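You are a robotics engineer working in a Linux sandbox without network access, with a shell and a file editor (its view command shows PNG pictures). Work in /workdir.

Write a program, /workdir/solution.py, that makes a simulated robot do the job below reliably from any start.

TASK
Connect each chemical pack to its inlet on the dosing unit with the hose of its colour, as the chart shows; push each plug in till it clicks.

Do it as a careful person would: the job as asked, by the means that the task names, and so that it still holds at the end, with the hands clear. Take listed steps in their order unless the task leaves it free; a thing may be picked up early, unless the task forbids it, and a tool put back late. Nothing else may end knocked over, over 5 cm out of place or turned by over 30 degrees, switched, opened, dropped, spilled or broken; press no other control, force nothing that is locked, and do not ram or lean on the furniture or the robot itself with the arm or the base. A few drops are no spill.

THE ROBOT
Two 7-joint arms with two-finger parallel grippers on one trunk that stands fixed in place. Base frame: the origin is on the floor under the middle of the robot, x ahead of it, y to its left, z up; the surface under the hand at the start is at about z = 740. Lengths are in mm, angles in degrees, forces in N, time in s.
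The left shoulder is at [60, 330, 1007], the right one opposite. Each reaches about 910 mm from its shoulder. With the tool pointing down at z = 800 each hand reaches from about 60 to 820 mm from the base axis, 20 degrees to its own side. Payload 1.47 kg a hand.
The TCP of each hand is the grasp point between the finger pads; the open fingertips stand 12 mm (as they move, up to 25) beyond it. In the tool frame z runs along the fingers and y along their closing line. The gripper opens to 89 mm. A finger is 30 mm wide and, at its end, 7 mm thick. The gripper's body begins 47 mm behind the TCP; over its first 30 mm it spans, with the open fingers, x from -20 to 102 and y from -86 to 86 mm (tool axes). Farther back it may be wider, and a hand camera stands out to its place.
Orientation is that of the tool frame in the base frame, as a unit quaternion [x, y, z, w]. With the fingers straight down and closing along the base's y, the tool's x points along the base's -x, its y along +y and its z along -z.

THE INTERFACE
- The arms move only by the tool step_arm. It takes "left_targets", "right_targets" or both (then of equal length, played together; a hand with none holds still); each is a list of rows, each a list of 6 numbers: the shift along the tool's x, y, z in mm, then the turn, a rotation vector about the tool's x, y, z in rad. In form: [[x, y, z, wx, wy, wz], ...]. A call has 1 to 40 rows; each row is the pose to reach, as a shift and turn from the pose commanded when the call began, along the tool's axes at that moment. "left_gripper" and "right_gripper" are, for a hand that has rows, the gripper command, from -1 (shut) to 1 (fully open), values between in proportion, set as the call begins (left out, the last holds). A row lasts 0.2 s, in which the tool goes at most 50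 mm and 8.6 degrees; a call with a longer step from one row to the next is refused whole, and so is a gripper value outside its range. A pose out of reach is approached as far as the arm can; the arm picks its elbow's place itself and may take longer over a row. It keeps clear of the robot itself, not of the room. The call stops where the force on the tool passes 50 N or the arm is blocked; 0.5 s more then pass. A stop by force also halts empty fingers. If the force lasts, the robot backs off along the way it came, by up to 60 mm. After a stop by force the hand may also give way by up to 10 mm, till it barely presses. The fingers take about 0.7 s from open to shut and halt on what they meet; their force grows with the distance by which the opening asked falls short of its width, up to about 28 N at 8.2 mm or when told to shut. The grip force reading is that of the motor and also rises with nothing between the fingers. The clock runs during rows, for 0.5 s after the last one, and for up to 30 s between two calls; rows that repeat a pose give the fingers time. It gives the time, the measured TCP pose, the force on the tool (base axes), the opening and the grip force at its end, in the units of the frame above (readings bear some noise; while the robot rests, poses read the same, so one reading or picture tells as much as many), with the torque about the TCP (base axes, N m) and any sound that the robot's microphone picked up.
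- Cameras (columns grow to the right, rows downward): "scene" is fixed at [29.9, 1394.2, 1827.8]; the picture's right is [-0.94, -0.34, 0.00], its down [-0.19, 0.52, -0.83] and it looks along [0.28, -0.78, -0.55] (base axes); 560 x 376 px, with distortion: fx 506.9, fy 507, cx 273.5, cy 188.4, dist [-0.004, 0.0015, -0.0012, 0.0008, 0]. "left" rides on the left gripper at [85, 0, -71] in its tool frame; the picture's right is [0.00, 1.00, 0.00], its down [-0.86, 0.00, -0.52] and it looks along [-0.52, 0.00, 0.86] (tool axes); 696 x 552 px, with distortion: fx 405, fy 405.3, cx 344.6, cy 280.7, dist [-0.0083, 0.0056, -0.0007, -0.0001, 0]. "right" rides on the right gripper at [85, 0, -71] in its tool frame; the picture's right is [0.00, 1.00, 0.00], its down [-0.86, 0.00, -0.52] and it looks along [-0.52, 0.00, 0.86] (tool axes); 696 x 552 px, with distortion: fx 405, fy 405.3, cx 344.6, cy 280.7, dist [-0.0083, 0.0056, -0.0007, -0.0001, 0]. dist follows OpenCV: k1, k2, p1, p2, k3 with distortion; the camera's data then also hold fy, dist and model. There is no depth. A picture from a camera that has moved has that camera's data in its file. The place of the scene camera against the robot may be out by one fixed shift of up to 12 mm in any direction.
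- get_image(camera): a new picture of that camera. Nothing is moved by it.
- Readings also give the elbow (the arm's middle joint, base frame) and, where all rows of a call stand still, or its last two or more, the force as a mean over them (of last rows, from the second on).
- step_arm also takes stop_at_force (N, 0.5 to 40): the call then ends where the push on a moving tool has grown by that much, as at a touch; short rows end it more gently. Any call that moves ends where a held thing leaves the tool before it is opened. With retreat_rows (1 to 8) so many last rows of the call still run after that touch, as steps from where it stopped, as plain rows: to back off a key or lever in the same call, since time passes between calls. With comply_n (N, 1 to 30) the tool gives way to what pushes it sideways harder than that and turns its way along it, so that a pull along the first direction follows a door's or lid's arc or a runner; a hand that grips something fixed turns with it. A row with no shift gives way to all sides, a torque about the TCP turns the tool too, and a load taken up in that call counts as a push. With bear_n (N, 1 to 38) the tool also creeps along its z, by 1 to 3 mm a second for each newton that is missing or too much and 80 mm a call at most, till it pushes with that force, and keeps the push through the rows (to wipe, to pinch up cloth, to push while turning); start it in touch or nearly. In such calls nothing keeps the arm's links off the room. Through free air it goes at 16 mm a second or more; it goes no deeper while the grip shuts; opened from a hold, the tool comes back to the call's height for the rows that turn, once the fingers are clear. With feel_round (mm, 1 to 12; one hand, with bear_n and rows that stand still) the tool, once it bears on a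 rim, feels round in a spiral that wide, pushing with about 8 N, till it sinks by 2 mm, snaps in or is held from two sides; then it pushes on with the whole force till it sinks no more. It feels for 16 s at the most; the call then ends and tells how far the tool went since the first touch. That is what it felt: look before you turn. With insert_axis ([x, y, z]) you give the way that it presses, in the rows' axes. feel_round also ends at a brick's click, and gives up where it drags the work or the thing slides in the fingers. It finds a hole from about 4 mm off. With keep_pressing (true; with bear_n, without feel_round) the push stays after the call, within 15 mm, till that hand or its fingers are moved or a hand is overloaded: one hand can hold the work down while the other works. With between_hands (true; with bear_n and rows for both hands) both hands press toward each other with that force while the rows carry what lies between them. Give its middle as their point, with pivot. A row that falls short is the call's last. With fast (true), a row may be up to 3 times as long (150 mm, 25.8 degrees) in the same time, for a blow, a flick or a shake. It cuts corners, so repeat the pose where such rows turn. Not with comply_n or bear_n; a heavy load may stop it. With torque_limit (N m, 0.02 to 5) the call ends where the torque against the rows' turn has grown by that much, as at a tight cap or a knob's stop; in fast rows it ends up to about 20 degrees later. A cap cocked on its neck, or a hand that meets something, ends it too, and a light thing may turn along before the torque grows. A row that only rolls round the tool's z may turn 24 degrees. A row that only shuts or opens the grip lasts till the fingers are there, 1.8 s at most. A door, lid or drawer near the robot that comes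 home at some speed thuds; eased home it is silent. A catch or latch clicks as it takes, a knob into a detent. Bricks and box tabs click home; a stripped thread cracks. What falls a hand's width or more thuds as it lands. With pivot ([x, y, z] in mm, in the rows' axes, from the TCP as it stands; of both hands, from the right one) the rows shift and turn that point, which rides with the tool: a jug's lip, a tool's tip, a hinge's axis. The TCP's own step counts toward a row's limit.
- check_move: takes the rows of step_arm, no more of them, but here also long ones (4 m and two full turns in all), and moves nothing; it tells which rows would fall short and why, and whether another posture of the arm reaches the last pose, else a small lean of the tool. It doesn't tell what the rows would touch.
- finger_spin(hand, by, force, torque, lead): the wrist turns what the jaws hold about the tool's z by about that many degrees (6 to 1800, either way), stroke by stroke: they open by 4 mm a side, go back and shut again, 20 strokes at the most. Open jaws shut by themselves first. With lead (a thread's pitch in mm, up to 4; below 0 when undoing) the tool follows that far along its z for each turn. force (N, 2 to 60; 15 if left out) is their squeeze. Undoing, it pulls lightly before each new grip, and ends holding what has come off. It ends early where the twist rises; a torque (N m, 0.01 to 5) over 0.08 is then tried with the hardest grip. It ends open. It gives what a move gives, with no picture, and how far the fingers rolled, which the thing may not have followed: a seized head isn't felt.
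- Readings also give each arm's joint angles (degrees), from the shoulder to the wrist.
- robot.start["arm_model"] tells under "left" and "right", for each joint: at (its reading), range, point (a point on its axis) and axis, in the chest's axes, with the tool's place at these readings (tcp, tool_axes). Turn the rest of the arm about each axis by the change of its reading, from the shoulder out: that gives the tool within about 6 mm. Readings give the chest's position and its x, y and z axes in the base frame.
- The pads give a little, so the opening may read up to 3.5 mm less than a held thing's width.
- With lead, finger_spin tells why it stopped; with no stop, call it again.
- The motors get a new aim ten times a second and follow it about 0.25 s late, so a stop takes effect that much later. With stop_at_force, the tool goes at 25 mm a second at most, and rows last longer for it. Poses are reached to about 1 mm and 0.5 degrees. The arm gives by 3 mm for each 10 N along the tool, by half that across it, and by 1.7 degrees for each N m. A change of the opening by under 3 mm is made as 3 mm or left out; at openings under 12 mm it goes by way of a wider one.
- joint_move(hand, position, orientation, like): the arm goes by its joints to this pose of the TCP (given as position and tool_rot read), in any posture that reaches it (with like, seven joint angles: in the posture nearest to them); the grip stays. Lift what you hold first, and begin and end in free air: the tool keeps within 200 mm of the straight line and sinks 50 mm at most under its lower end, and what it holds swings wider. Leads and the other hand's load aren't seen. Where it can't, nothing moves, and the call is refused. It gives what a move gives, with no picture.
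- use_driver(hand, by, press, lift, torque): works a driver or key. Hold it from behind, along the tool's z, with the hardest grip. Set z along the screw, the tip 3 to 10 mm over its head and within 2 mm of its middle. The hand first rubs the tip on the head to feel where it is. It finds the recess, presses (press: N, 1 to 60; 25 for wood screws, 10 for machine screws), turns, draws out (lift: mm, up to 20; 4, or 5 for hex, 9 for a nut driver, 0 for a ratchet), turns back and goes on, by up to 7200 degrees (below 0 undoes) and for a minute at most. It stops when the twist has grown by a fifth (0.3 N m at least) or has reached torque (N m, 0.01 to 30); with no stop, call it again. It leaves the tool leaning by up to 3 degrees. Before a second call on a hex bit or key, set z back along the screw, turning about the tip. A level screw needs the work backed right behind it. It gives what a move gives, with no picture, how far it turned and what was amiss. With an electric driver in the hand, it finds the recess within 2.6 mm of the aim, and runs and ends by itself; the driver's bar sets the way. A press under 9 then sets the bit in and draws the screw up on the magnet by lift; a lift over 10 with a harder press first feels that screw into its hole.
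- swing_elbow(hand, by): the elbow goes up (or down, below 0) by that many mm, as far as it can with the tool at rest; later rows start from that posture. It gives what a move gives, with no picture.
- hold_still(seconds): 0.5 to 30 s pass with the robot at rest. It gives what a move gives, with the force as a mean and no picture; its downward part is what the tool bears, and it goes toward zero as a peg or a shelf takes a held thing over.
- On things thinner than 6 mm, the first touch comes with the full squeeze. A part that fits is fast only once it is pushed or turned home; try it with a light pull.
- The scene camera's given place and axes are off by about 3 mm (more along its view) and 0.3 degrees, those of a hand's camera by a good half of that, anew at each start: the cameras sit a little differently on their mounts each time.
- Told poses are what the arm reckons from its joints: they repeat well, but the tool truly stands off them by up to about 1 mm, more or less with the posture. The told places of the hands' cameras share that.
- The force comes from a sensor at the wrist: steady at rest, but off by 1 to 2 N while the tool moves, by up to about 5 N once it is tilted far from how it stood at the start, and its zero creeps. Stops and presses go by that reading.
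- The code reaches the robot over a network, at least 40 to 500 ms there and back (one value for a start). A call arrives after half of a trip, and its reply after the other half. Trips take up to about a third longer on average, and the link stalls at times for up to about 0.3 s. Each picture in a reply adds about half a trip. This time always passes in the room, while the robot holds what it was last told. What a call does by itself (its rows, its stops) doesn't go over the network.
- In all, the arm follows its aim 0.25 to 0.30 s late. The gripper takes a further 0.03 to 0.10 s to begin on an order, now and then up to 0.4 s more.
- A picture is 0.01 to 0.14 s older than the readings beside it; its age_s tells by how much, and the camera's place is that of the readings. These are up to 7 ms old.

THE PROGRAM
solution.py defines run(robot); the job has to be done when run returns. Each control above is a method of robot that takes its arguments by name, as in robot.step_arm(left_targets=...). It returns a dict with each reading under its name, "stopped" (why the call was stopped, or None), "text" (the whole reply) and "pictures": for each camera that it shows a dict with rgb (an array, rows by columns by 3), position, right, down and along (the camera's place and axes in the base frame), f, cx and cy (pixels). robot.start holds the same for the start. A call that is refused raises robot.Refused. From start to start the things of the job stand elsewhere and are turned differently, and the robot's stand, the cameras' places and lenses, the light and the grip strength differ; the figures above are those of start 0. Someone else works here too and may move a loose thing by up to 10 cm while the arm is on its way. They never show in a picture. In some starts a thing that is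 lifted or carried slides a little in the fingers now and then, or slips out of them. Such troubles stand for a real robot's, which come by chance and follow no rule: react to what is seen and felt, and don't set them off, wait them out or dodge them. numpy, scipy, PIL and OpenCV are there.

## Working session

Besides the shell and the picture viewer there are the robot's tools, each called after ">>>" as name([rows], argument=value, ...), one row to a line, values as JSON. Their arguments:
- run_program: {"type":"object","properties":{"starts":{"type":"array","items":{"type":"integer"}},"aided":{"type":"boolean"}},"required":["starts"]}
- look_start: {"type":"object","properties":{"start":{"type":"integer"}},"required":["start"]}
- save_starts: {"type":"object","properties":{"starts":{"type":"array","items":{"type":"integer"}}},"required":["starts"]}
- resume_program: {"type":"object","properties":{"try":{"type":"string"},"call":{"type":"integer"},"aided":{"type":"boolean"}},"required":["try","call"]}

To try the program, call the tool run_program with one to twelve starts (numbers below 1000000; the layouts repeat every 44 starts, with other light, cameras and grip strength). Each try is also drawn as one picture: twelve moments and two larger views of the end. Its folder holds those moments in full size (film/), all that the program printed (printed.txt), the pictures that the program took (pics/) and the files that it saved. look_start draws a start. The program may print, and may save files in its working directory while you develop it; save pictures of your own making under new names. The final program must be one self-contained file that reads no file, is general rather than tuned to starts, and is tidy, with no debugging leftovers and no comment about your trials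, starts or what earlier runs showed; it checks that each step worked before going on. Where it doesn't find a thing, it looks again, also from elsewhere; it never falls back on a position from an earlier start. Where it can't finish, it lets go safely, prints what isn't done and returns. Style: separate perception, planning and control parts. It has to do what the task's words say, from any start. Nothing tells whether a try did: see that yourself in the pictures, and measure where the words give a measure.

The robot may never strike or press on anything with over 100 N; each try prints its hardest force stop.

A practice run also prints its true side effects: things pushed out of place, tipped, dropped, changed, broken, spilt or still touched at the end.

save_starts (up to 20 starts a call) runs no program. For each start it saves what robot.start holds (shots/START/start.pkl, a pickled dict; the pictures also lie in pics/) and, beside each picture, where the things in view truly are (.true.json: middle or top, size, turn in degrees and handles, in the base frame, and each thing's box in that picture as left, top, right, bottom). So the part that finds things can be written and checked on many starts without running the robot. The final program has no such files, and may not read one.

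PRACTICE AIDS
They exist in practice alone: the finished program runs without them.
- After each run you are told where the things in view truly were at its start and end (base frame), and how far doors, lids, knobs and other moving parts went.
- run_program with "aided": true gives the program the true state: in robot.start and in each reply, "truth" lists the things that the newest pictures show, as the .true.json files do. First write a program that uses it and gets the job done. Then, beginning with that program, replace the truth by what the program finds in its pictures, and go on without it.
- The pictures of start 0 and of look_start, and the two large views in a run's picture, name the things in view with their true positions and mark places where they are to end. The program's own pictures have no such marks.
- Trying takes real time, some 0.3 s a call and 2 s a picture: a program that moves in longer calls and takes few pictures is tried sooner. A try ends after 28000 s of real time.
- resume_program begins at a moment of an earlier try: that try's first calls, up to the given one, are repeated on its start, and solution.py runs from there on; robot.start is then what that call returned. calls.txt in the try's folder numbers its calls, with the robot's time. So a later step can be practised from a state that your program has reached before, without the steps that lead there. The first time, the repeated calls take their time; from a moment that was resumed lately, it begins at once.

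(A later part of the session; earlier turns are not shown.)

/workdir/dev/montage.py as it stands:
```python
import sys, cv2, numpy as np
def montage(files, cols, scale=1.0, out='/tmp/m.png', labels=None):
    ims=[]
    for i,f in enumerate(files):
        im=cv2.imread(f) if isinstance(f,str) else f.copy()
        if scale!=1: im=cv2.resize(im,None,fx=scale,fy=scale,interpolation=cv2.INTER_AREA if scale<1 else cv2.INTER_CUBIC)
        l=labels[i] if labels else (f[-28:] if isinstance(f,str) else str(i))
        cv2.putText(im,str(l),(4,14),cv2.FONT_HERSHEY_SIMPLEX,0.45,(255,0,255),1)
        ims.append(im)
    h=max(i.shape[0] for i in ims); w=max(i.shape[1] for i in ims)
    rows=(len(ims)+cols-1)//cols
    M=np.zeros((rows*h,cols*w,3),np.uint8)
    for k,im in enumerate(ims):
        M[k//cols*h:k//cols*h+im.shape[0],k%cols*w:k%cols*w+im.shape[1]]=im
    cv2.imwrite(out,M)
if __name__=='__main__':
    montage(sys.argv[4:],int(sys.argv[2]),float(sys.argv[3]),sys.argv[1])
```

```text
left -60 200 left hand would fall short: row 2, 3 (row 2: joint 7 at its end (1 is at the shoulder); short by 14.0 mm and 8.0 degrees; another posture of the arm r
left 150 250 every row is in reach
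left 180 250 every row is in reach
left -90 -100 every row is in reach
left 90 -100 every row is in reach
left 0 -300 left hand would fall short: row 1, 2, 3 (row 1: the arm would meet the other arm; short by 156.0 mm and 4.0 degrees; another posture of the arm reache
right 90 300 every row is in reach
right 90 500 every row is in reach
right 0 400 every row is in reach
right -30 300 every row is in reach
right -60 200 every row is in reach
right 150 250 every row is in reach
right 180 250 every row is in reach
right -90 -100 every row is in reach
right 90 -100 every row is in reach
right 0 -300 right hand would fall short: row 1, 2, 3 (row 1: the arm would meet the other arm; short by 155.0 mm and 4.0 degrees; another posture of the arm reach

start 5: the program ran to its end; ended at 37 s after 42 calls; force stops 0; side effects: none; picture: runs/008_start5/film.png
truly, at the start (base frame, mm): red hose middle [368.0, -62.0, 746.0]; red hose plug middle [412.0, 224.0, 749.0], turned 166.0 degrees; red hose plug middle [366.0, -354.0, 749.0], turned -1.0 degrees; blue hose middle [273.0, 45.0, 744.0]; blue hose plug middle [256.0, 338.0, 749.0], turned 155.0 degrees; blue hose plug middle [292.0, -247.0, 749.0], turned 41.0 degrees; green hose middle [430.0, 82.0, 744.0]; green hose plug middle [440.0, 375.0, 749.0], turned 121.0 degrees; green hose plug middle [420.0, -211.0, 749.0], turned 62.0 degrees; yellow hose middle [326.0, 32.0, 744.0]; yellow hose plug middle [375.0, 307.0, 749.0], turned 4.0 degrees; yellow hose plug middle [175.0, -192.0, 696.0], turned 134.0 degrees; sanitiser pack middle [585.0, -195.0, 825.0], turned -90.0 degrees; detergent pack middle [585.0, 215.0, 825.0], turned -90.0 degrees; rinse aid pack middle [585.0, -305.0, 825.0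], turned -90.0 degrees; descaler pack middle [585.0, 325.0, 825.0], turned -90.0 degrees
truly, at the end (base frame, mm): red hose middle [368.0, -62.0, 746.0]; red hose plug middle [412.0, 224.0, 749.0], turned 166.0 degrees; red hose plug middle [366.0, -354.0, 749.0], turned -1.0 degrees; blue hose middle [273.0, 45.0, 744.0]; blue hose plug middle [256.0, 338.0, 749.0], turned 153.0 degrees; blue hose plug middle [292.0, -247.0, 749.0], turned 44.0 degrees; green hose middle [430.0, 82.0, 744.0]; green hose plug middle [440.0, 375.0, 749.0], turned 121.0 degrees; green hose plug middle [420.0, -211.0, 749.0], turned 62.0 degrees; yellow hose middle [326.0, 32.0, 744.0]; yellow hose plug middle [375.0, 307.0, 749.0], turned 4.0 degrees; yellow hose plug middle [175.0, -190.0, 695.0], turned 133.0 degrees; detergent pack middle [585.0, 215.0, 825.0], turned -90.0 degrees; sanitiser pack middle [585.0, -195.0, 825.0], turned -90.0 degrees; descaler pack middle [585.0, 325.0, 825.0], turned -90.0 degrees; rinse aid pack middle [585.0, -305.0, 825.0], turned -90.0 degrees
, 155.0, -23.5, 55.3, -124.5] [55.0, -46.4, -9.6, 154.8, -29.3, 57.6, -119.5]
both [ 0.5 -0.4 -0.1] [-0.9  0.  -0.1] [29.2, -30.4, -28.0, 168.2, -45.7, 20.2, -137.8] [38.2, -30.7, -33.1, 166.7, -52.5, 23.4, -128.3]
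both [-0.2 -1.   0. ] [-0.2  0.3 -0.2] [38.7, -17.3, -10.0, 158.6, -41.1, 22.1, -115.2] [49.5, -15.3, -17.8, 155.8, -45.0, 24.5, -109.2]
both [0.2 0.6 1. ] [-0.5  0.2 -0.5] [45.8, -0.1, 1.5, 139.5, -37.8, 29.2, -101.3] [42.7, -63.0, -25.4, 160.0, -37.8, 61.9, -140.8]
both [ 0.5  0.1 -1. ] [-0.5  0.1 -0.5] [46.5, -25.0, 11.8, 132.2, -49.9, 52.3, -96.8] [42.7, -63.0, -25.4, 160.0, -37.8, 61.9, -140.8]
both [ 0.2 -0.2  0.4] [-0.5  0.1 -0.5] [42.5, -65.8, -28.5, 159.8, -40.3, 64.0, -142.9] [42.7, -63.0, -25.4, 160.0, -37.8, 61.9, -140.8]
both [ 0.2 -0.3  0.5] [ 0.1 -1.   0.1] [42.5, -65.8, -28.5, 159.8, -40.3, 64.0, -142.9] [57.1, 2.5, -7.9, 136.4, -36.9, 30.2, -100.1]
both [-0.3  0.1 -0.6] [ 0.  -0.3  0.3] [63.2, -22.4, -40.6, 114.7, -8.0, 96.4, -153.6] [51.7, -17.8, -30.2, 113.9, -2.8, 95.4, -156.2]
left 90 300 every row is in reach
left 90 500 every row is in reach
left 0 400 every row is in reach
left -30 300 left hand would fall short: row 3 (row 3: joint 4, 7 at its end (1 is at the shoulder); short by 61.0 mm and 0.0 degrees; another posture of the arm r
left -60 200 left hand would fall short: row 2, 3 (row 2: joint 7 at its end (1 is at the shoulder); short by 3.0 mm and 2.0 degrees; another posture of the arm re
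left 150 250 every row is in reach
left 180 250 every row is in reach
left -90 -100 every row is in reach
left 90 -100 every row is in reach
left 0 -300 left hand would fall short: row 1, 2, 3 (row 1: the arm would meet the other arm; short by 152.0 mm and 4.0 degrees; another posture of the arm reache
right 90 300 every row is in reach
right 90 500 every row is in reach
right 0 400 right hand would fall short: row 2, 3 (row 2: the arm would meet the robot's body; short by 13.0 mm and 5.0 degrees; another posture of the arm reache
right -30 300 right hand would fall short: row 2, 3 (row 2: the arm would meet the robot's body; short by 14.0 mm and 6.0 degrees; another posture of the arm reache
right -60 200 every row is in reach
right 150 250 every row is in reach
right 180 250 every row is in reach
right -90 -100 every row is in reach
right 90 -100 every row is in reach
right 0 -300 right hand would fall short: row 1, 2, 3 (row 1: the arm would meet the other arm; short by 153.0 mm and 4.0 degrees; another posture of the arm reach

start 6: the program ran to its end; ended at 30 s after 42 calls; force stops 0; side effects: none; picture: runs/008_start6/film.png
truly, at the start (base frame, mm): red hose middle [355.0, -43.0, 744.0]; red hose plug middle [329.0, 249.0, 749.0], turned 132.0 degrees; red hose plug middle [380.0, -335.0, 749.0], turned 26.0 degrees; blue hose middle [283.0, 58.0, 744.0]; blue hose plug middle [298.0, 351.0, 749.0], turned 168.0 degrees; blue hose plug middle [270.0, -235.0, 749.0], turned 13.0 degrees; green hose middle [443.0, 3.0, 746.0]; green hose plug middle [449.0, 293.0, 749.0], turned 8.0 degrees; green hose plug middle [395.0, -286.0, 749.0], turned 172.0 degrees; yellow hose middle [443.0, 94.0, 744.0]; yellow hose plug middle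 [403.0, 384.0, 749.0], turned 81.0 degrees; yellow hose plug middle [488.0, -195.0, 749.0], turned 161.0 degrees; detergent pack middle [585.0, 265.0, 825.0], turned -90.0 degrees; descaler pack middle [585.0, 375.0, 825.0], turned -90.0 degrees; sanitiser pack middle [585.0, -145.0, 825.0], turned -90.0 degrees
truly, at the end (base frame, mm): red hose middle [355.0, -43.0, 744.0]; red hose plug middle [329.0, 249.0, 749.0], turned 132.0 degrees; red hose plug middle [380.0, -335.0, 749.0], turned 26.0 degrees; blue hose middle [283.0, 58.0, 744.0]; blue hose plug middle [298.0, 351.0, 749.0], turned 168.0 degrees; blue hose plug middle [270.0, -235.0, 749.0], turned 13.0 degrees; green hose middle [443.0, 3.0, 746.0]; green hose plug middle [449.0, 293.0, 749.0], turned 8.0 degrees; green hose plug middle [395.0, -286.0, 749.0], turned 172.0 degrees; yellow hose middle [443.0, 94.0, 744.0]; yellow hose plug middle [403.0, 384.0, 749.0], turned 81.0 degrees; yellow hose plug middle [488.0, -195.0, 749.0], turned 161.0 degrees; sanitiser pack middle [585.0, -145.0, 825.0], turned -90.0 degrees; detergent pack middle [585.0, 265.0, 825.0], turned -90.0 degrees; rinse aid pack middle [585.0, -255.0, 825.0], turned -90.0 degrees; descaler pack middle [585.0, 375.0, 825.0], turned -90.0 degrees
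5, 152.7, -43.6, 67.5, -107.6] [35.0, -46.4, 6.9, 155.9, -12.8, 52.6, -133.1]
both [ 0.1 -0.2  0.2] [-0.9  0.4  0. ] [55.1, -58.4, -64.8, 165.0, -78.2, 48.7, -128.5] [20.0, -23.8, -0.5, 165.9, -28.2, 17.2, -135.0]
both [ 0.3 -0.2  0. ] [-0.6  0.7 -0.1] [79.7, -40.7, -59.1, 159.4, -73.7, 44.4, -102.6] [22.1, -9.4, 17.5, 150.5, -32.8, 23.2, -111.5]
both [ 0.3 -0.3  0.4] [-0.8  0.2 -0.7] [109.1, -14.4, -66.4, 144.8, -56.5, 35.4, -92.8] [27.0, -53.1, -4.5, 160.1, -16.4, 51.6, -148.6]
both [-0.6  0.2  0.4] [-0.4  0.3 -0.7] [96.2, -38.9, -27.0, 136.9, -70.2, 73.8, -88.8] [27.0, -52.8, -4.3, 159.9, -16.5, 51.7, -148.4]
both [-0.4 -0.2 -0.2] [-0.4  0.4 -0.7] [67.7, -93.0, -41.1, 156.1, -63.2, 94.7, -133.2] [27.0, -52.8, -4.3, 159.9, -16.5, 51.7, -148.4]
both [-0.1 -0.4  0.1] [-0.1  0.6 -0.7] [67.8, -92.9, -41.0, 156.1, -63.2, 94.7, -133.1] [29.1, 10.6, 25.5, 126.6, -42.1, 36.7, -93.5]
both [ 0.  -0.1  0.4] [-0.7  0.2 -0.8] [97.8, -55.5, -55.9, 113.0, -32.8, 111.6, -130.1] [14.7, -12.2, 7.0, 111.3, 7.0, 94.5, -159.2]
left 90 300 every row is in reach
left 90 500 every row is in reach
left 0 400 every row is in reach
left -30 300 left hand would fall short: row 2, 3 (row 2: joint 2, 7 at its end (1 is at the shoulder); short by 12.0 mm and 5.0 degrees; another posture of the ar
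left -60 200 left hand would fall short: row 2, 3 (row 2: joint 2, 7 at its end (1 is at the shoulder); short by 16.0 mm and 8.0 degrees; another posture of the ar
left 150 250 every row is in reach
left 180 250 every row is in reach
left -90 -100 every row is in reach
left 90 -100 every row is in reach
left 0 -300 left hand would fall short: row 1, 2, 3 (row 1: the arm would meet the other arm; short by 156.0 mm and 4.0 degrees; another posture of the arm reache
right 90 300 every row is in reach
right 90 500 every row is in reach
right 0 400 right hand would fall short: row 2, 3 (row 2: joint 4 at its end (1 is at the shoulder); short by 20.0 mm and 7.0 degrees; another posture of the arm 
right -30 300 right hand would fall short: row 2 (row 2: joint 4 at its end (1 is at the shoulder); short by 14.0 mm and 6.0 degrees; another posture of the arm rea
right -60 200 every row is in reach
right 150 250 every row is in reach
right 180 250 every row is in reach
right -90 -100 every row is in reach
right 90 -100 every row is in reach
right 0 -300 right hand would fall short: row 1, 2, 3 (row 1: the arm would meet the other arm; short by 156.0 mm and 4.0 degrees; another posture of the arm reach

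start 7: the program ran to its end; ended at 21 s after 42 calls; force stops 0; side effects: none; picture: runs/008_start7/film.png
truly, at the start (base frame, mm): red hose middle [434.0, -179.0, 744.0]; red hose plug middle [380.0, 109.0, 749.0], turned 14.0 degrees; red hose plug middle [489.0, -466.0, 749.0], turned 59.0 degrees; blue hose middle [363.0, 66.0, 744.0]; blue hose plug middle [372.0, 359.0, 749.0], turned 170.0 degrees; blue hose plug middle [356.0, -227.0, 749.0], turned 14.0 degrees; green hose middle [496.0, 19.0, 744.0]; green hose plug middle [473.0, 311.0, 749.0], turned 175.0 degrees; green hose plug middle [521.0, -273.0, 749.0], turned 16.0 degrees; yellow hose middle [418.0, -120.0, 746.0]; yellow hose plug middle [449.0, 170.0, 749.0], turned 172.0 degrees; yellow hose plug middle [372.0, -409.0, 749.0], turned 129.0 degrees
truly, at the end (base frame, mm): red hose middle [434.0, -179.0, 744.0]; red hose plug middle [380.0, 109.0, 749.0], turned 14.0 degrees; red hose plug middle [489.0, -466.0, 749.0], turned 59.0 degrees; blue hose middle [363.0, 66.0, 744.0]; blue hose plug middle [372.0, 359.0, 749.0], turned 170.0 degrees; blue hose plug middle [356.0, -227.0, 749.0], turned 14.0 degrees; green hose middle [496.0, 19.0, 744.0]; green hose plug middle [473.0, 311.0, 749.0], turned 175.0 degrees; green hose plug middle [521.0, -273.0, 749.0], turned 16.0 degrees; yellow hose middle [418.0, -120.0, 746.0]; yellow hose plug middle [449.0, 170.0, 749.0], turned 172.0 degrees; yellow hose plug middle [372.0, -409.0, 749.0], turned 129.0 degrees; detergent pack middle [635.0, 165.0, 825.0], turned -90.0 degrees; sanitiser pack middle [635.0, -245.0, 825.0], turned -90.0 degrees; rinse aid pack middle [635.0, -355.0, 825.0], turned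 -90.0 degrees; descaler pack middle [635.0, 275.0, 825.0], turned -90.0 degrees
both [-0.4  0.5  0.4] [-0.7  0.2  0.5] [47.2, -46.0, -3.4, 155.2, -23.1, 55.3, -124.9] [63.3, -47.7, -16.1, 154.1, -34.9, 60.9, -115.1]
both [ 0.4  0.1 -0.1] [-0.9 -1.5 -0.2] [34.6, -15.1, -23.4, 157.4, -38.7, 16.1, -133.8] [52.6, -27.8, -57.8, 157.9, -59.8, 23.6, -134.1]
both [-0.7 -0.9  0.2] [-0.6 -0.5 -0.6] [41.7, -4.0, -9.7, 145.6, -37.1, 21.6, -115.3] [64.2, -14.5, -44.8, 152.4, -51.2, 22.6, -116.5]
both [ 0.4  0.2 -0.1] [-0.7 -0.2 -0.4] [48.7, 11.7, -1.4, 124.9, -34.3, 31.3, -104.8] [47.0, -58.7, -40.0, 153.2, -47.1, 59.7, -145.7]
both [-0.2 -0.1 -0.6] [-0.6 -0.7  0. ] [52.4, -10.7, 5.3, 119.5, -54.8, 53.1, -94.5] [47.0, -58.5, -39.9, 153.0, -47.0, 59.9, -145.7]
both [-0.2 -0.4 -1. ] [-0.7 -0.7  0. ] [49.7, -48.4, -30.6, 152.9, -40.0, 53.7, -137.1] [47.0, -58.6, -39.9, 153.1, -47.0, 59.9, -145.7]
both [ 0.1 -0.2  0. ] [-0.9 -0.3 -0.7] [49.7, -48.3, -30.4, 152.7, -40.0, 53.9, -137.0] [73.1, 2.8, -33.8, 137.9, -33.7, 24.8, -111.5]
both [-0.2 -0.5 -0.2] [-0.2 -0.5  0.1] [68.0, -6.0, -47.3, 102.8, 1.1, 95.3, -158.9] [68.4, -13.9, -53.6, 106.4, -6.6, 96.3, -162.9]
left 90 300 every row is in reach
left 90 500 every row is in reach
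left 0 400 every row is in reach
left -30 300 every row is in reach
left -60 200 every row is in reach
left 150 250 every row is in reach
left 180 250 every row is in reach
left -90 -100 every row is in reach
left 90 -100 every row is in reach
left 0 -300 left hand would fall short: row 1, 2, 3 (row 1: the arm would meet the other arm; short by 156.0 mm and 4.0 degrees; another posture of the arm reache
right 90 300 every row is in reach
right 90 500 every row is in reach
right 0 400 every row is in reach
right -30 300 every row is in reach
right -60 200 right hand would fall short: row 2, 3 (row 2: joint 7 at its end (1 is at the shoulder); short by 10.0 mm and 6.0 degrees; another posture of the arm 
right 150 250 every row is in reach
right 180 250 every row is in reach
right -90 -100 every row is in reach
right 90 -100 every row is in reach
right 0 -300 right hand would fall short: row 1, 2, 3 (row 1: the arm would meet the other arm; short by 155.0 mm and 4.0 degrees; another posture of the arm reach

start 9: the program ran to its end; ended at 31 s after 42 calls; force stops 0; side effects: none; picture: runs/008_start9/film.png
truly, at the start (base frame, mm): red hose middle [469.0, -44.0, 744.0]; red hose plug middle [494.0, 248.0, 749.0], turned 90.0 degrees; red hose plug middle [445.0, -336.0, 749.0], turned 17.0 degrees; blue hose middle [348.0, 194.0, 744.0]; blue hose plug middle [369.0, 486.0, 749.0], turned 166.0 degrees; blue hose plug middle [328.0, -98.0, 749.0], turned 12.0 degrees; green hose middle [512.0, 135.0, 744.0]; green hose plug middle [509.0, 428.0, 749.0], turned 171.0 degrees; green hose plug middle [517.0, -158.0, 749.0], turned 12.0 degrees; yellow hose middle [380.0, 61.0, 744.0]; yellow hose plug middle [421.0, 351.0, 749.0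], turned 162.0 degrees; yellow hose plug middle [339.0, -229.0, 749.0], turned 26.0 degrees; sanitiser pack middle [635.0, -145.0, 825.0], turned -90.0 degrees
truly, at the end (base frame, mm): red hose middle [469.0, -44.0, 744.0]; red hose plug middle [494.0, 248.0, 749.0], turned 90.0 degrees; red hose plug middle [445.0, -336.0, 749.0], turned 17.0 degrees; blue hose middle [348.0, 194.0, 744.0]; blue hose plug middle [369.0, 486.0, 749.0], turned 166.0 degrees; blue hose plug middle [328.0, -98.0, 749.0], turned 12.0 degrees; green hose middle [512.0, 135.0, 744.0]; green hose plug middle [509.0, 428.0, 749.0], turned 171.0 degrees; green hose plug middle [517.0, -158.0, 749.0], turned 12.0 degrees; yellow hose middle [380.0, 61.0, 744.0]; yellow hose plug middle [421.0, 351.0, 749.0], turned 162.0 degrees; yellow hose plug middle [339.0, -229.0, 749.0], turned 26.0 degrees; detergent pack middle [635.0, 265.0, 825.0], turned -90.0 degrees; sanitiser pack middle [635.0, -145.0, 825.0], turned -90.0 degrees; rinse aid pack middle [635.0, -255.0, 825.0], turned -90.0 degrees; descaler pack middle [635.0, 375.0, 825.0], turned -90.0 degrees
both [-0.7  0.1  0.1] [ 0.  -0.3  0.1] [49.6, -46.3, -5.3, 155.3, -25.2, 55.7, -123.4] [46.1, -45.7, -2.4, 155.2, -22.5, 55.1, -125.3]
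both [-0.4 -0.3 -0.5] [ 0.3 -0.2 -0.1] [35.7, -21.6, -43.7, 160.1, -43.8, 16.0, -148.8] [33.4, -13.5, -18.4, 156.2, -38.5, 16.7, -130.1]
both [-0.1 -1.   0.3] [-0.2 -0.2 -0.5] [42.1, -13.3, -25.6, 155.0, -42.2, 18.1, -125.9] [40.4, -1.8, -5.8, 143.0, -37.2, 23.0, -112.8]
both [-0.4 -0.9 -0.4] [-1.1 -0.9 -0.3] [50.5, 0.4, -13.4, 140.3, -36.5, 24.2, -111.5] [36.9, -42.3, -17.1, 153.3, -27.7, 47.7, -142.8]
both [-0.4  0.6 -0.1] [-0.5 -0.5 -0.2] [51.3, -27.2, -2.7, 134.9, -55.2, 47.3, -101.3] [36.9, -42.0, -17.0, 153.2, -27.8, 47.8, -142.7]
both [-0.1 -0.1 -0.5] [-0.4 -0.5 -0.2] [44.1, -58.9, -41.1, 152.8, -46.5, 59.3, -149.6] [36.9, -42.0, -17.0, 153.2, -27.8, 47.8, -142.7]
both [ 0.1 -0.5 -0.2] [ 0.7 -1.6  0.4] [44.1, -58.8, -40.9, 152.8, -46.5, 59.3, -149.5] [46.5, 14.0, 2.6, 121.3, -35.3, 33.5, -103.0]
both [ 0.1 -0.4 -0.2] [-0.2  0.  -0.8] [70.7, -15.9, -56.9, 106.5, -9.1, 97.0, -163.4] [27.0, -2.7, -6.5, 101.5, 4.7, 95.3, -159.6]
left 90 300 every row is in reach
left 90 500 every row is in reach
left 0 400 every row is in reach
left -30 300 every row is in reach
left -60 200 left hand would fall short: row 2, 3 (row 2: joint 7 at its end (1 is at the shoulder); short by 14.0 mm and 8.0 degrees; another posture of the arm r
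left 150 250 every row is in reach
left 180 250 every row is in reach
left -90 -100 every row is in reach
left 90 -100 every row is in reach
left 0 -300 left hand would fall short: row 1, 2, 3 (row 1: the arm would meet the other arm; short by 156.0 mm and 4.0 degrees; another posture of the arm reache
right 90 300 every row is in reach
right 90 500 every row is in reach
right 0 400 every row is in reach
right -30 300 every row is in reach
right -60 200 every row is in reach
right 150 250 every row is in reach
right 180 250 every row is in reach
right -90 -100 every row is in reach
right 90 -100 every row is in reach
right 0 -300 right hand would fall short: row 1, 2, 3 (row 1: the arm would meet the other arm; short by 156.0 mm and 4.0 degrees; another posture of the arm reach

start 15: the program ran to its end; ended at 28 s after 42 calls; force stops 0; side effects: none; picture: runs/008_start15/film.png
truly, at the start (base frame, mm): red hose middle [514.0, -139.0, 744.0]; red hose plug middle [550.0, 152.0, 749.0], turned 93.0 degrees; red hose plug middle [480.0, -430.0, 749.0], turned 91.0 degrees; blue hose middle [388.0, 52.0, 744.0]; blue hose plug middle [390.0, 345.0, 749.0], turned 170.0 degrees; blue hose plug middle [387.0, -241.0, 749.0], turned 16.0 degrees; green hose middle [499.0, -64.0, 747.0]; green hose plug middle [442.0, 223.0, 749.0], turned 16.0 degrees; green hose plug middle [557.0, -352.0, 749.0], turned 119.0 degrees; yellow hose middle [474.0, 2.0, 744.0]; yellow hose plug middle [499.0, 293.0, 749.0], turned 179.0 degrees; yellow hose plug middle [447.0, -289.0, 749.0], turned 13.0 degrees; sanitiser pack middle [685.0, -195.0, 825.0], turned -90.0 degrees
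truly, at the end (base frame, mm): red hose middle [514.0, -139.0, 744.0]; red hose plug middle [550.0, 152.0, 749.0], turned 93.0 degrees; red hose plug middle [480.0, -430.0, 749.0], turned 91.0 degrees; blue hose middle [388.0, 52.0, 744.0]; blue hose plug middle [390.0, 345.0, 749.0], turned 170.0 degrees; blue hose plug middle [387.0, -241.0, 749.0], turned 16.0 degrees; green hose middle [499.0, -64.0, 747.0]; green hose plug middle [442.0, 223.0, 749.0], turned 16.0 degrees; green hose plug middle [557.0, -352.0, 749.0], turned 119.0 degrees; yellow hose middle [474.0, 2.0, 744.0]; yellow hose plug middle [499.0, 293.0, 749.0], turned 179.0 degrees; yellow hose plug middle [447.0, -289.0, 749.0], turned 13.0 degrees; detergent pack middle [685.0, 215.0, 825.0], turned -90.0 degrees; sanitiser pack middle [685.0, -195.0, 825.0], turned -90.0 degrees; descaler pack middle [685.0, 325.0, 825.0], turned -90.0 degrees; rinse aid pack middle [685.0, -305.0, 825.0], turned -90.0 degrees
 154.8, -28.0, 57.1, -120.9] [55.3, -46.4, -10.0, 154.7, -29.6, 57.7, -119.5]
both [-0.6 -0.2 -0.3] [ 0.  -0.6  0.4] [48.7, -9.2, -45.7, 151.0, -32.7, 13.5, -147.8] [50.6, -8.4, -44.7, 150.1, -34.2, 14.2, -143.3]
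both [-0.2 -0.6  0. ] [ 0.2 -0.5  0.4] [54.8, -0.6, -32.4, 143.0, -31.7, 17.7, -129.0] [57.3, 1.0, -32.3, 141.1, -30.9, 18.8, -127.1]
both [-0.4 -0.2 -0.1] [ 0.2  0.3 -0.3] [64.9, 12.9, -26.6, 126.6, -22.6, 24.8, -121.0] [48.1, -38.8, -36.7, 146.5, -38.5, 47.6, -144.7]
both [ 0.5 -0.1  0.2] [ 0.2 -0.2 -0.3] [69.3, -13.6, -19.5, 122.0, -60.6, 48.7, -97.6] [48.1, -38.8, -36.8, 146.5, -38.5, 47.6, -144.8]
both [ 0.5 -0.2  0.3] [ 0.2 -0.1 -0.3] [60.2, -48.7, -47.5, 145.1, -50.8, 56.2, -139.1] [48.1, -38.8, -36.8, 146.5, -38.5, 47.6, -144.8]
both [ 0.6 -0.4  0.2] [ 0.8 -1.2 -0.3] [60.2, -48.7, -47.5, 145.1, -50.8, 56.2, -139.1] [65.5, 15.1, -25.6, 123.6, -21.3, 26.2, -120.4]
both [ 0.   0.5 -0.9] [ 0.  -0.1  0.2] [116.2, -18.7, -93.3, 94.4, -12.5, 98.3, -155.5] [43.8, 4.8, -32.8, 93.3, 5.4, 97.4, -169.0]
left 90 300 every row is in reach
left 90 500 every row is in reach
left 0 400 every row is in reach
left -30 300 every row is in reach
left -60 200 left hand would fall short: row 2, 3 (row 2: joint 7 at its end (1 is at the shoulder); short by 3.0 mm and 2.0 degrees; another posture of the arm re
left 150 250 every row is in reach
left 180 250 every row is in reach
left -90 -100 left hand would fall short: row 3 (row 3: joint 7 at its end (1 is at the shoulder); short by 58.0 mm and 2.0 degrees; another posture of the arm reac
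left 90 -100 left hand would fall short: row 2, 3 (row 2: joint 1 at its end (1 is at the shoulder); short by 49.0 mm and 35.0 degrees; another posture of the arm 
left 0 -300 left hand would fall short: row 1, 2, 3 (row 1: joint 1 at its end (1 is at the shoulder); short by 201.0 mm and 5.0 degrees; another posture of the a
right 90 300 every row is in reach
right 90 500 every row is in reach
right 0 400 every row is in reach
right -30 300 every row is in reach
right -60 200 every row is in reach
right 150 250 every row is in reach
right 180 250 every row is in reach
right -90 -100 right hand would fall short: row 3 (row 3: joint 7 at its end (1 is at the shoulder); short by 60.0 mm and 1.0 degrees; another posture of the arm rea
right 90 -100 every row is in reach
right 0 -300 right hand would fall short: row 1, 2, 3 (row 1: the arm would meet the other arm; short by 161.0 mm and 5.0 degrees; another posture of the arm reach

start 20: the program ran to its end; ended at 36 s after 42 calls; force stops 0; side effects: none; picture: runs/008_start20/film.png
truly, at the start (base frame, mm): red hose middle [451.0, 93.0, 745.0]; red hose plug middle [425.0, 384.0, 749.0], turned 152.0 degrees; red hose plug middle [463.0, -198.0, 749.0], turned 1.0 degrees; blue hose middle [290.0, 92.0, 744.0]; blue hose plug middle [284.0, 385.0, 749.0], turned 172.0 degrees; blue hose plug middle [298.0, -201.0, 749.0], turned 17.0 degrees; green hose middle [389.0, -33.0, 746.0]; green hose plug middle [333.0, 254.0, 749.0], turned 47.0 degrees; green hose plug middle [428.0, -323.0, 749.0], turned 155.0 degrees; yellow hose middle [420.0, 58.0, 744.0]; yellow hose plug middle [480.0, 343.0, 749.0], turned 128.0 degrees; yellow hose plug middle [386.0, -229.0, 749.0], turned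 164.0 degrees; detergent pack middle [585.0, 215.0, 825.0], turned -90.0 degrees; descaler pack middle [585.0, 325.0, 825.0], turned -90.0 degrees; sanitiser pack middle [585.0, -195.0, 825.0], turned -90.0 degrees
truly, at the end (base frame, mm): red hose middle [451.0, 93.0, 745.0]; red hose plug middle [425.0, 384.0, 749.0], turned 152.0 degrees; red hose plug middle [463.0, -198.0, 749.0], turned 1.0 degrees; blue hose middle [290.0, 92.0, 744.0]; blue hose plug middle [284.0, 385.0, 749.0], turned 172.0 degrees; blue hose plug middle [298.0, -201.0, 749.0], turned 17.0 degrees; green hose middle [389.0, -33.0, 746.0]; green hose plug middle [333.0, 254.0, 749.0], turned 47.0 degrees; green hose plug middle [428.0, -323.0, 749.0], turned 155.0 degrees; yellow hose middle [420.0, 58.0, 744.0]; yellow hose plug middle [480.0, 343.0, 749.0], turned 128.0 degrees; yellow hose plug middle [386.0, -229.0, 749.0], turned 164.0 degrees; sanitiser pack middle [585.0, -195.0, 825.0], turned -90.0 degrees; detergent pack middle [585.0, 215.0, 825.0], turned -90.0 degrees; rinse aid pack middle [585.0, -305.0, 825.0], turned -90.0 degrees; descaler pack middle [585.0, 325.0, 825.0], turned -90.0 degrees
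 155.1, -25.7, 55.9, -122.7] [62.7, -47.6, -15.6, 154.4, -34.9, 60.5, -115.2]
both [ 0.7 -0.4 -0.7] [-0.3  0.  -0.7] [32.0, -30.9, -31.3, 167.9, -48.7, 21.2, -135.7] [46.7, -33.5, -42.1, 165.7, -60.3, 27.5, -123.4]
both [ 0.2 -0.4 -0.2] [ 0.1 -0.5 -0.2] [42.2, -17.4, -13.9, 158.5, -43.1, 22.4, -113.9] [61.8, -16.8, -30.5, 155.3, -50.9, 26.7, -105.5]
both [-0.4 -0.5  0.4] [ 0.1  0.3 -0.6] [49.8, 0.0, -2.5, 139.5, -38.1, 29.0, -100.9] [49.1, -65.7, -29.4, 159.3, -43.1, 65.8, -136.6]
both [-0.2  0.8  0.5] [ 0.1  0.3 -0.7] [52.9, -24.6, 6.8, 131.7, -52.2, 54.7, -95.5] [49.1, -65.7, -29.4, 159.3, -43.1, 65.8, -136.6]
both [-0.2 -0.2 -1.1] [ 0.1  0.3 -0.7] [45.5, -67.5, -30.5, 159.8, -43.0, 65.8, -140.9] [49.1, -65.7, -29.4, 159.3, -43.1, 65.7, -136.6]
both [ 0.  -0.2 -0.7] [ 0.   0.6 -0.1] [45.6, -67.5, -30.5, 159.7, -42.9, 65.9, -140.9] [69.3, 2.9, -20.0, 136.3, -36.2, 30.0, -100.7]
both [ 0.  -0.3 -0.3] [0.1 0.  0. ] [67.8, -24.2, -43.9, 114.6, -9.4, 96.6, -151.6] [63.7, -20.3, -39.6, 113.7, -5.9, 95.8, -152.4]
left 90 300 every row is in reach
left 90 500 every row is in reach
left 0 400 every row is in reach
left -30 300 left hand would fall short: row 2, 3 (row 2: joint 4 at its end (1 is at the shoulder); short by 9.0 mm and 4.0 degrees; another posture of the arm re
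left -60 200 left hand would fall short: row 2, 3 (row 2: joint 7 at its end (1 is at the shoulder); short by 3.0 mm and 2.0 degrees; another posture of the arm re
left 150 250 every row is in reach
left 180 250 every row is in reach
left -90 -100 every row is in reach
left 90 -100 every row is in reach
left 0 -300 left hand would fall short: row 1, 2, 3 (row 1: the arm would meet the other arm; short by 153.0 mm and 4.0 degrees; another posture of the arm reache
right 90 300 every row is in reach
right 90 500 every row is in reach
right 0 400 right hand would fall short: row 2, 3 (row 2: joint 4 at its end (1 is at the shoulder); short by 12.0 mm and 4.0 degrees; another posture of the arm 
right -30 300 right hand would fall short: row 2, 3 (row 2: the arm would meet the robot's body; short by 13.0 mm and 5.0 degrees; another posture of the arm reache
right -60 200 every row is in reach
right 150 250 every row is in reach
right 180 250 every row is in reach
right -90 -100 every row is in reach
right 90 -100 every row is in reach
right 0 -300 right hand would fall short: row 1, 2, 3 (row 1: the arm would meet the other arm; short by 156.0 mm and 4.0 degrees; another posture of the arm reach

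start 21: the program ran to its end; ended at 25 s after 42 calls; force stops 0; side effects: none; picture: runs/008_start21/film.png
truly, at the start (base frame, mm): red hose middle [424.0, -65.0, 745.0]; red hose plug middle [352.0, 219.0, 749.0], turned 34.0 degrees; red hose plug middle [460.0, -353.0, 749.0], turned 13.0 degrees; blue hose middle [267.0, -65.0, 744.0]; blue hose plug middle [273.0, 229.0, 749.0], turned 169.0 degrees; blue hose plug middle [262.0, -357.0, 749.0], turned 15.0 degrees; green hose middle [488.0, -225.0, 744.0]; green hose plug middle [488.0, 67.0, 749.0], turned 137.0 degrees; green hose plug middle [496.0, -518.0, 749.0], turned 74.0 degrees; yellow hose middle [451.0, 43.0, 744.0]; yellow hose plug middle [442.0, 334.0, 749.0], turned -177.0 degrees; yellow hose plug middle [472.0, -246.0, 750.0], turned 4.0 degrees; detergent pack middle [585.0, 115.0, 825.0], turned -90.0 degrees; descaler pack middle [585.0, 225.0, 825.0], turned -90.0 degrees; sanitiser pack middle [585.0, -295.0, 825.0], turned -90.0 degrees; rinse aid pack middle [585.0, -405.0, 825.0], turned -90.0 degrees
truly, at the end (base frame, mm): red hose middle [424.0, -65.0, 745.0]; red hose plug middle [352.0, 219.0, 749.0], turned 34.0 degrees; red hose plug middle [460.0, -353.0, 749.0], turned 13.0 degrees; blue hose middle [267.0, -65.0, 744.0]; blue hose plug middle [273.0, 229.0, 749.0], turned 169.0 degrees; blue hose plug middle [262.0, -357.0, 749.0], turned 15.0 degrees; green hose middle [488.0, -225.0, 744.0]; green hose plug middle [488.0, 67.0, 749.0], turned 137.0 degrees; green hose plug middle [496.0, -518.0, 749.0], turned 74.0 degrees; yellow hose middle [451.0, 43.0, 744.0]; yellow hose plug middle [442.0, 334.0, 749.0], turned -177.0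 degrees; yellow hose plug middle [472.0, -246.0, 750.0], turned 4.0 degrees; sanitiser pack middle [585.0, -295.0, 825.0], turned -90.0 degrees; detergent pack middle [585.0, 115.0, 825.0], turned -90.0 degrees; rinse aid pack middle [585.0, -405.0, 825.0], turned -90.0 degrees; descaler pack middle [585.0, 225.0, 825.0], turned -90.0 degrees
both [-0.2 -0.1 -0.1] [0.3 0.1 0.2] [39.9, -46.2, 2.8, 155.8, -17.4, 53.2, -129.4] [62.3, -47.0, -15.3, 153.9, -34.4, 60.6, -115.1]
both [ 0.5 -0.7  0.1] [-0.5 -0.8  0.1] [26.3, -20.5, -2.2, 162.6, -33.6, 18.7, -125.6] [41.2, -47.0, -59.4, 165.9, -68.4, 34.9, -140.2]
both [-0.5 -1.2  0.2] [-0.1  0.1  0. ] [30.6, -5.2, 12.4, 145.9, -36.5, 25.8, -105.4] [57.4, -32.9, -45.2, 163.2, -63.3, 31.4, -114.3]
both [-0.7 -0.7 -0.3] [-0.7 -0.7 -0.3] [38.3, 14.2, 18.8, 121.3, -41.2, 38.6, -92.6] [38.7, -74.7, -39.0, 158.0, -48.0, 70.4, -153.1]
both [-0.4  0.1  0.6] [-0.7 -0.6 -0.2] [42.6, -7.0, 24.1, 114.2, -52.7, 60.2, -90.3] [38.7, -74.8, -39.1, 158.0, -48.0, 70.4, -153.2]
both [-0.6 -0.6 -0.1] [-0.7 -0.4 -0.1] [43.7, -50.2, -12.9, 157.1, -28.2, 54.7, -133.5] [38.7, -74.8, -39.1, 158.0, -48.0, 70.4, -153.2]
both [-0.5 -0.6 -0.1] [ 0.7 -0.7  1.1] [43.6, -50.2, -12.9, 157.1, -28.3, 54.7, -133.5] [66.2, -11.4, -28.8, 150.5, -46.9, 27.3, -102.9]
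both [-0.4 -0.5 -0.1] [ 0.4  0.3 -0.5] [55.0, -10.5, -25.8, 108.7, 2.9, 93.9, -150.1] [67.5, -32.4, -49.5, 115.5, -18.0, 100.5, -155.5]
left 90 300 every row is in reach
left 90 500 every row is in reach
left 0 400 left hand would fall short: row 2, 3 (row 2: joint 4 at its end (1 is at the shoulder); short by 17.0 mm and 6.0 degrees; another posture of the arm r
left -30 300 every row is in reach
left -60 200 every row is in reach
left 150 250 every row is in reach
left 180 250 every row is in reach
left -90 -100 every row is in reach
left 90 -100 every row is in reach
left 0 -300 left hand would fall short: row 1, 2, 3 (row 1: the arm would meet the other arm; short by 153.0 mm and 4.0 degrees; no clear posture reaches the last
right 90 300 every row is in reach
right 90 500 every row is in reach
right 0 400 every row is in reach
right -30 300 right hand would fall short: row 2, 3 (row 2: joint 7 at its end (1 is at the shoulder); short by 21.0 mm and 8.0 degrees; another posture of the arm 
right -60 200 right hand would fall short: row 2, 3 (row 2: joint 2, 7 at its end (1 is at the shoulder); short by 23.0 mm and 13.0 degrees; another posture of the 
right 150 250 every row is in reach
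right 180 250 every row is in reach
right -90 -100 every row is in reach
right 90 -100 every row is in reach
right 0 -300 right hand would fall short: row 1, 2, 3 (row 1: the arm would meet the other arm; short by 165.0 mm and 5.0 degrees; another posture of the arm reach

start 26: the program ran to its end; ended at 25 s after 42 calls; force stops 0; side effects: none; picture: runs/008_start26/film.png
truly, at the start (base frame, mm): red hose middle [418.0, -89.0, 744.0]; red hose plug middle [402.0, 203.0, 749.0], turned 98.0 degrees; red hose plug middle [434.0, -382.0, 749.0], turned 54.0 degrees; blue hose middle [499.0, 157.0, 745.0]; blue hose plug middle [485.0, 449.0, 749.0], turned 163.0 degrees; blue hose plug middle [568.0, -124.0, 749.0], turned -32.0 degrees; green hose middle [564.0, -49.0, 744.0]; green hose plug middle [587.0, 243.0, 749.0], turned 145.0 degrees; green hose plug middle [558.0, -341.0, 749.0], turned 30.0 degrees; yellow hose middle [520.0, 34.0, 744.0]; yellow hose plug middle [564.0, 321.0, 749.0], turned 167.0 degrees; yellow hose plug middle [440.0, -247.0, 749.0], turned -14.0 degrees
truly, at the end (base frame, mm): red hose middle [418.0, -89.0, 744.0]; red hose plug middle [402.0, 203.0, 749.0], turned 98.0 degrees; red hose plug middle [434.0, -382.0, 749.0], turned 54.0 degrees; blue hose middle [499.0, 157.0, 745.0]; blue hose plug middle [485.0, 449.0, 749.0], turned 163.0 degrees; blue hose plug middle [568.0, -124.0, 749.0], turned -32.0 degrees; green hose middle [564.0, -49.0, 744.0]; green hose plug middle [587.0, 243.0, 749.0], turned 145.0 degrees; green hose plug middle [558.0, -341.0, 749.0], turned 30.0 degrees; yellow hose middle [520.0, 34.0, 744.0]; yellow hose plug middle [564.0, 321.0, 749.0], turned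 167.0 degrees; yellow hose plug middle [440.0, -247.0, 749.0], turned -14.0 degrees; detergent pack middle [685.0, 215.0, 825.0], turned -90.0 degrees; sanitiser pack middle [685.0, -195.0, 825.0], turned -90.0 degrees; descaler pack middle [685.0, 325.0, 825.0], turned -90.0 degrees; rinse aid pack middle [685.0, -305.0, 825.0], turned -90.0 degrees
, -13.7, 154.2, -32.7, 59.6, -117.0] [49.0, -45.9, -4.9, 155.0, -24.6, 55.7, -123.8]
both [0.  0.7 0.7] [-0.8 -0.1 -0.1] [59.4, -11.3, -57.2, 150.1, -39.8, 15.4, -142.6] [42.2, -7.5, -35.7, 150.5, -29.4, 13.6, -147.2]
both [0.3 1.1 0.1] [-0.4 -0.3  0.2] [67.0, -0.8, -44.9, 143.0, -32.2, 17.7, -128.9] [48.2, 0.9, -23.2, 141.2, -31.0, 18.7, -127.2]
both [ 0.4  1.1 -0.2] [ 0.7  0.6 -0.2] [74.7, 14.2, -36.6, 127.0, -17.1, 23.9, -125.1] [41.4, -36.0, -31.3, 146.9, -32.6, 44.8, -149.2]
both [-0.2  0.2 -0.4] [-0.6 -0.3  0. ] [85.3, -15.5, -33.0, 121.6, -64.5, 52.5, -95.5] [41.2, -36.4, -31.2, 147.1, -32.7, 44.9, -149.2]
both [-0.1 -0.7  0.6] [-0.6 -0.4 -0.1] [68.1, -55.7, -51.1, 144.3, -58.2, 63.5, -133.9] [41.2, -36.4, -31.2, 147.1, -32.7, 45.0, -149.2]
both [-0.1 -0.7  0.6] [ 0.6 -0.5  0.1] [68.1, -55.7, -51.1, 144.4, -58.2, 63.4, -133.9] [54.0, 14.2, -13.8, 123.0, -27.0, 27.4, -116.5]
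both [0.5 1.3 0. ] [ 0.3  0.  -0.3] [116.6, -28.4, -86.7, 93.5, -20.5, 101.1, -148.1] [32.5, 4.3, -20.8, 93.5, 4.5, 97.1, -168.4]
left 90 300 every row is in reach
left 90 500 every row is in reach
left 0 400 every row is in reach
left -30 300 every row is in reach
left -60 200 left hand would fall short: row 2, 3 (row 2: joint 7 at its end (1 is at the shoulder); short by 3.0 mm and 2.0 degrees; another posture of the arm re
left 150 250 every row is in reach
left 180 250 every row is in reach
left -90 -100 left hand would fall short: row 3 (row 3: joint 7 at its end (1 is at the shoulder); short by 59.0 mm and 2.0 degrees; another posture of the arm reac
left 90 -100 left hand would fall short: row 2, 3 (row 2: joint 1 at its end (1 is at the shoulder); short by 47.0 mm and 33.0 degrees; another posture of the arm 
left 0 -300 left hand would fall short: row 1, 2, 3 (row 1: joint 1 at its end (1 is at the shoulder); short by 200.0 mm and 5.0 degrees; another posture of the a
right 90 300 every row is in reach
right 90 500 every row is in reach
right 0 400 every row is in reach
right -30 300 every row is in reach
right -60 200 every row is in reach
right 150 250 every row is in reach
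right 180 250 every row is in reach
right -90 -100 right hand would fall short: row 3 (row 3: joint 7 at its end (1 is at the shoulder); short by 60.0 mm and 1.0 degrees; another posture of the arm rea
right 90 -100 every row is in reach
right 0 -300 right hand would fall short: row 1, 2, 3 (row 1: the arm would meet the other arm; short by 153.0 mm and 4.0 degrees; another posture of the arm reach

start 28: the program ran to its end; ended at 25 s after 42 calls; force stops 0; side effects: none; picture: runs/008_start28/film.png
truly, at the start (base frame, mm): red hose middle [466.0, -147.0, 744.0]; red hose plug middle [473.0, 144.0, 756.0], turned 101.0 degrees; red hose plug middle [470.0, -440.0, 749.0], turned 13.0 degrees; blue hose middle [287.0, 109.0, 744.0]; blue hose plug middle [276.0, 402.0, 749.0], turned 136.0 degrees; blue hose plug middle [301.0, -183.0, 749.0], turned 18.0 degrees; green hose middle [446.0, -70.0, 746.0]; green hose plug middle [461.0, 216.0, 749.0], turned 10.0 degrees; green hose plug middle [343.0, -340.0, 749.0], turned 150.0 degrees; yellow hose middle [399.0, 153.0, 744.0]; yellow hose plug middle [457.0, 433.0, 749.0], turned 149.0 degrees; yellow hose plug middle [250.0, -92.0, 749.0], turned -135.0 degrees; detergent pack middle [585.0, 215.0, 825.0], turned -90.0 degrees
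truly, at the end (base frame, mm): red hose middle [466.0, -147.0, 744.0]; red hose plug middle [473.0, 144.0, 756.0], turned 101.0 degrees; red hose plug middle [470.0, -440.0, 749.0], turned 13.0 degrees; blue hose middle [287.0, 109.0, 744.0]; blue hose plug middle [276.0, 402.0, 749.0], turned 136.0 degrees; blue hose plug middle [301.0, -183.0, 749.0], turned 18.0 degrees; green hose middle [446.0, -70.0, 746.0]; green hose plug middle [461.0, 216.0, 749.0], turned 10.0 degrees; green hose plug middle [343.0, -340.0, 749.0], turned 150.0 degrees; yellow hose middle [399.0, 153.0, 744.0]; yellow hose plug middle [457.0, 433.0, 749.0], turned 149.0 degrees; yellow hose plug middle [250.0, -92.0, 749.0], turned -135.0 degrees; detergent pack middle [585.0, 215.0, 825.0], turned -90.0 degrees; sanitiser pack middle [585.0, -195.0, 825.0], turned -90.0 degrees; descaler pack middle [585.0, 325.0, 825.0], turned -90.0 degrees; rinse aid pack middle [585.0, -305.0, 825.0], turned -90.0 degrees
, -6.3, 155.0, -26.2, 56.3, -122.0] [42.3, -45.8, 0.6, 155.4, -19.1, 54.1, -128.0]
both [0.3 0.4 0. ] [-0.6 -0.1  0. ] [32.5, -31.3, -32.0, 167.9, -49.5, 21.6, -135.1] [25.1, -28.4, -18.2, 168.3, -38.6, 18.6, -138.2]
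both [-0.6  0.1 -0.3] [ 0.1 -0.3  0.5] [43.1, -17.6, -14.8, 158.5, -43.6, 22.7, -113.5] [32.4, -15.1, -0.3, 156.8, -36.3, 21.5, -115.8]
both [0.3 1.  0.9] [ 0.4  0.4 -0.1] [50.8, -0.2, -3.6, 139.7, -37.9, 29.0, -101.1] [30.6, -58.9, -16.9, 161.0, -26.7, 55.9, -150.2]
both [-0.1 -0.2 -0.5] [-0.6  0.  -0.3] [53.7, -24.3, 6.1, 131.6, -52.4, 54.8, -95.1] [30.5, -59.2, -16.8, 161.1, -26.7, 56.1, -150.2]
both [-0.1 -0.1  0.6] [-0.6  0.  -0.3] [46.3, -67.5, -30.7, 159.3, -43.2, 66.7, -140.5] [30.5, -59.2, -16.8, 161.1, -26.7, 56.1, -150.2]
both [-0.1 -0.1  0.6] [-0.8  0.4 -0.4] [46.3, -67.5, -30.7, 159.3, -43.2, 66.7, -140.5] [38.1, 2.8, 11.3, 136.1, -38.3, 30.8, -99.1]
both [-0.5  0.4 -0.5] [-0.2  0.1  0.5] [69.8, -24.6, -45.5, 114.3, -10.1, 97.1, -151.0] [29.8, -15.4, -11.8, 113.9, 1.6, 95.4, -161.4]
left 90 300 every row is in reach
left 90 500 every row is in reach
left 0 400 every row is in reach
left -30 300 left hand would fall short: row 2, 3 (row 2: joint 4 at its end (1 is at the shoulder); short by 9.0 mm and 4.0 degrees; another posture of the arm re
left -60 200 left hand would fall short: row 2, 3 (row 2: joint 7 at its end (1 is at the shoulder); short by 3.0 mm and 2.0 degrees; another posture of the arm re
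left 150 250 every row is in reach
left 180 250 every row is in reach
left -90 -100 every row is in reach
left 90 -100 every row is in reach
left 0 -300 left hand would fall short: row 1, 2, 3 (row 1: the arm would meet the other arm; short by 153.0 mm and 4.0 degrees; another posture of the arm reache
right 90 300 every row is in reach
right 90 500 every row is in reach
right 0 400 right hand would fall short: row 2, 3 (row 2: the arm would meet the robot's body; short by 13.0 mm and 5.0 degrees; another posture of the arm reache
right -30 300 right hand would fall short: row 2, 3 (row 2: the arm would meet the robot's body; short by 15.0 mm and 6.0 degrees; another posture of the arm reache
right -60 200 every row is in reach
right 150 250 every row is in reach
right 180 250 every row is in reach
right -90 -100 every row is in reach
right 90 -100 every row is in reach
right 0 -300 right hand would fall short: row 1, 2, 3 (row 1: the arm would meet the other arm; short by 153.0 mm and 4.0 degrees; another posture of the arm reach
```

```bash
cd /workdir
python3 dev/montage.py /tmp/m1.png 4 0.72 runs/008_start{0,5,21}/{w_l,w_r,o_l,o_r}.png runs/008_start{2,7}/{n0_l,n1_r,n2_l,chart}.png
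```

```text
(no output)
```

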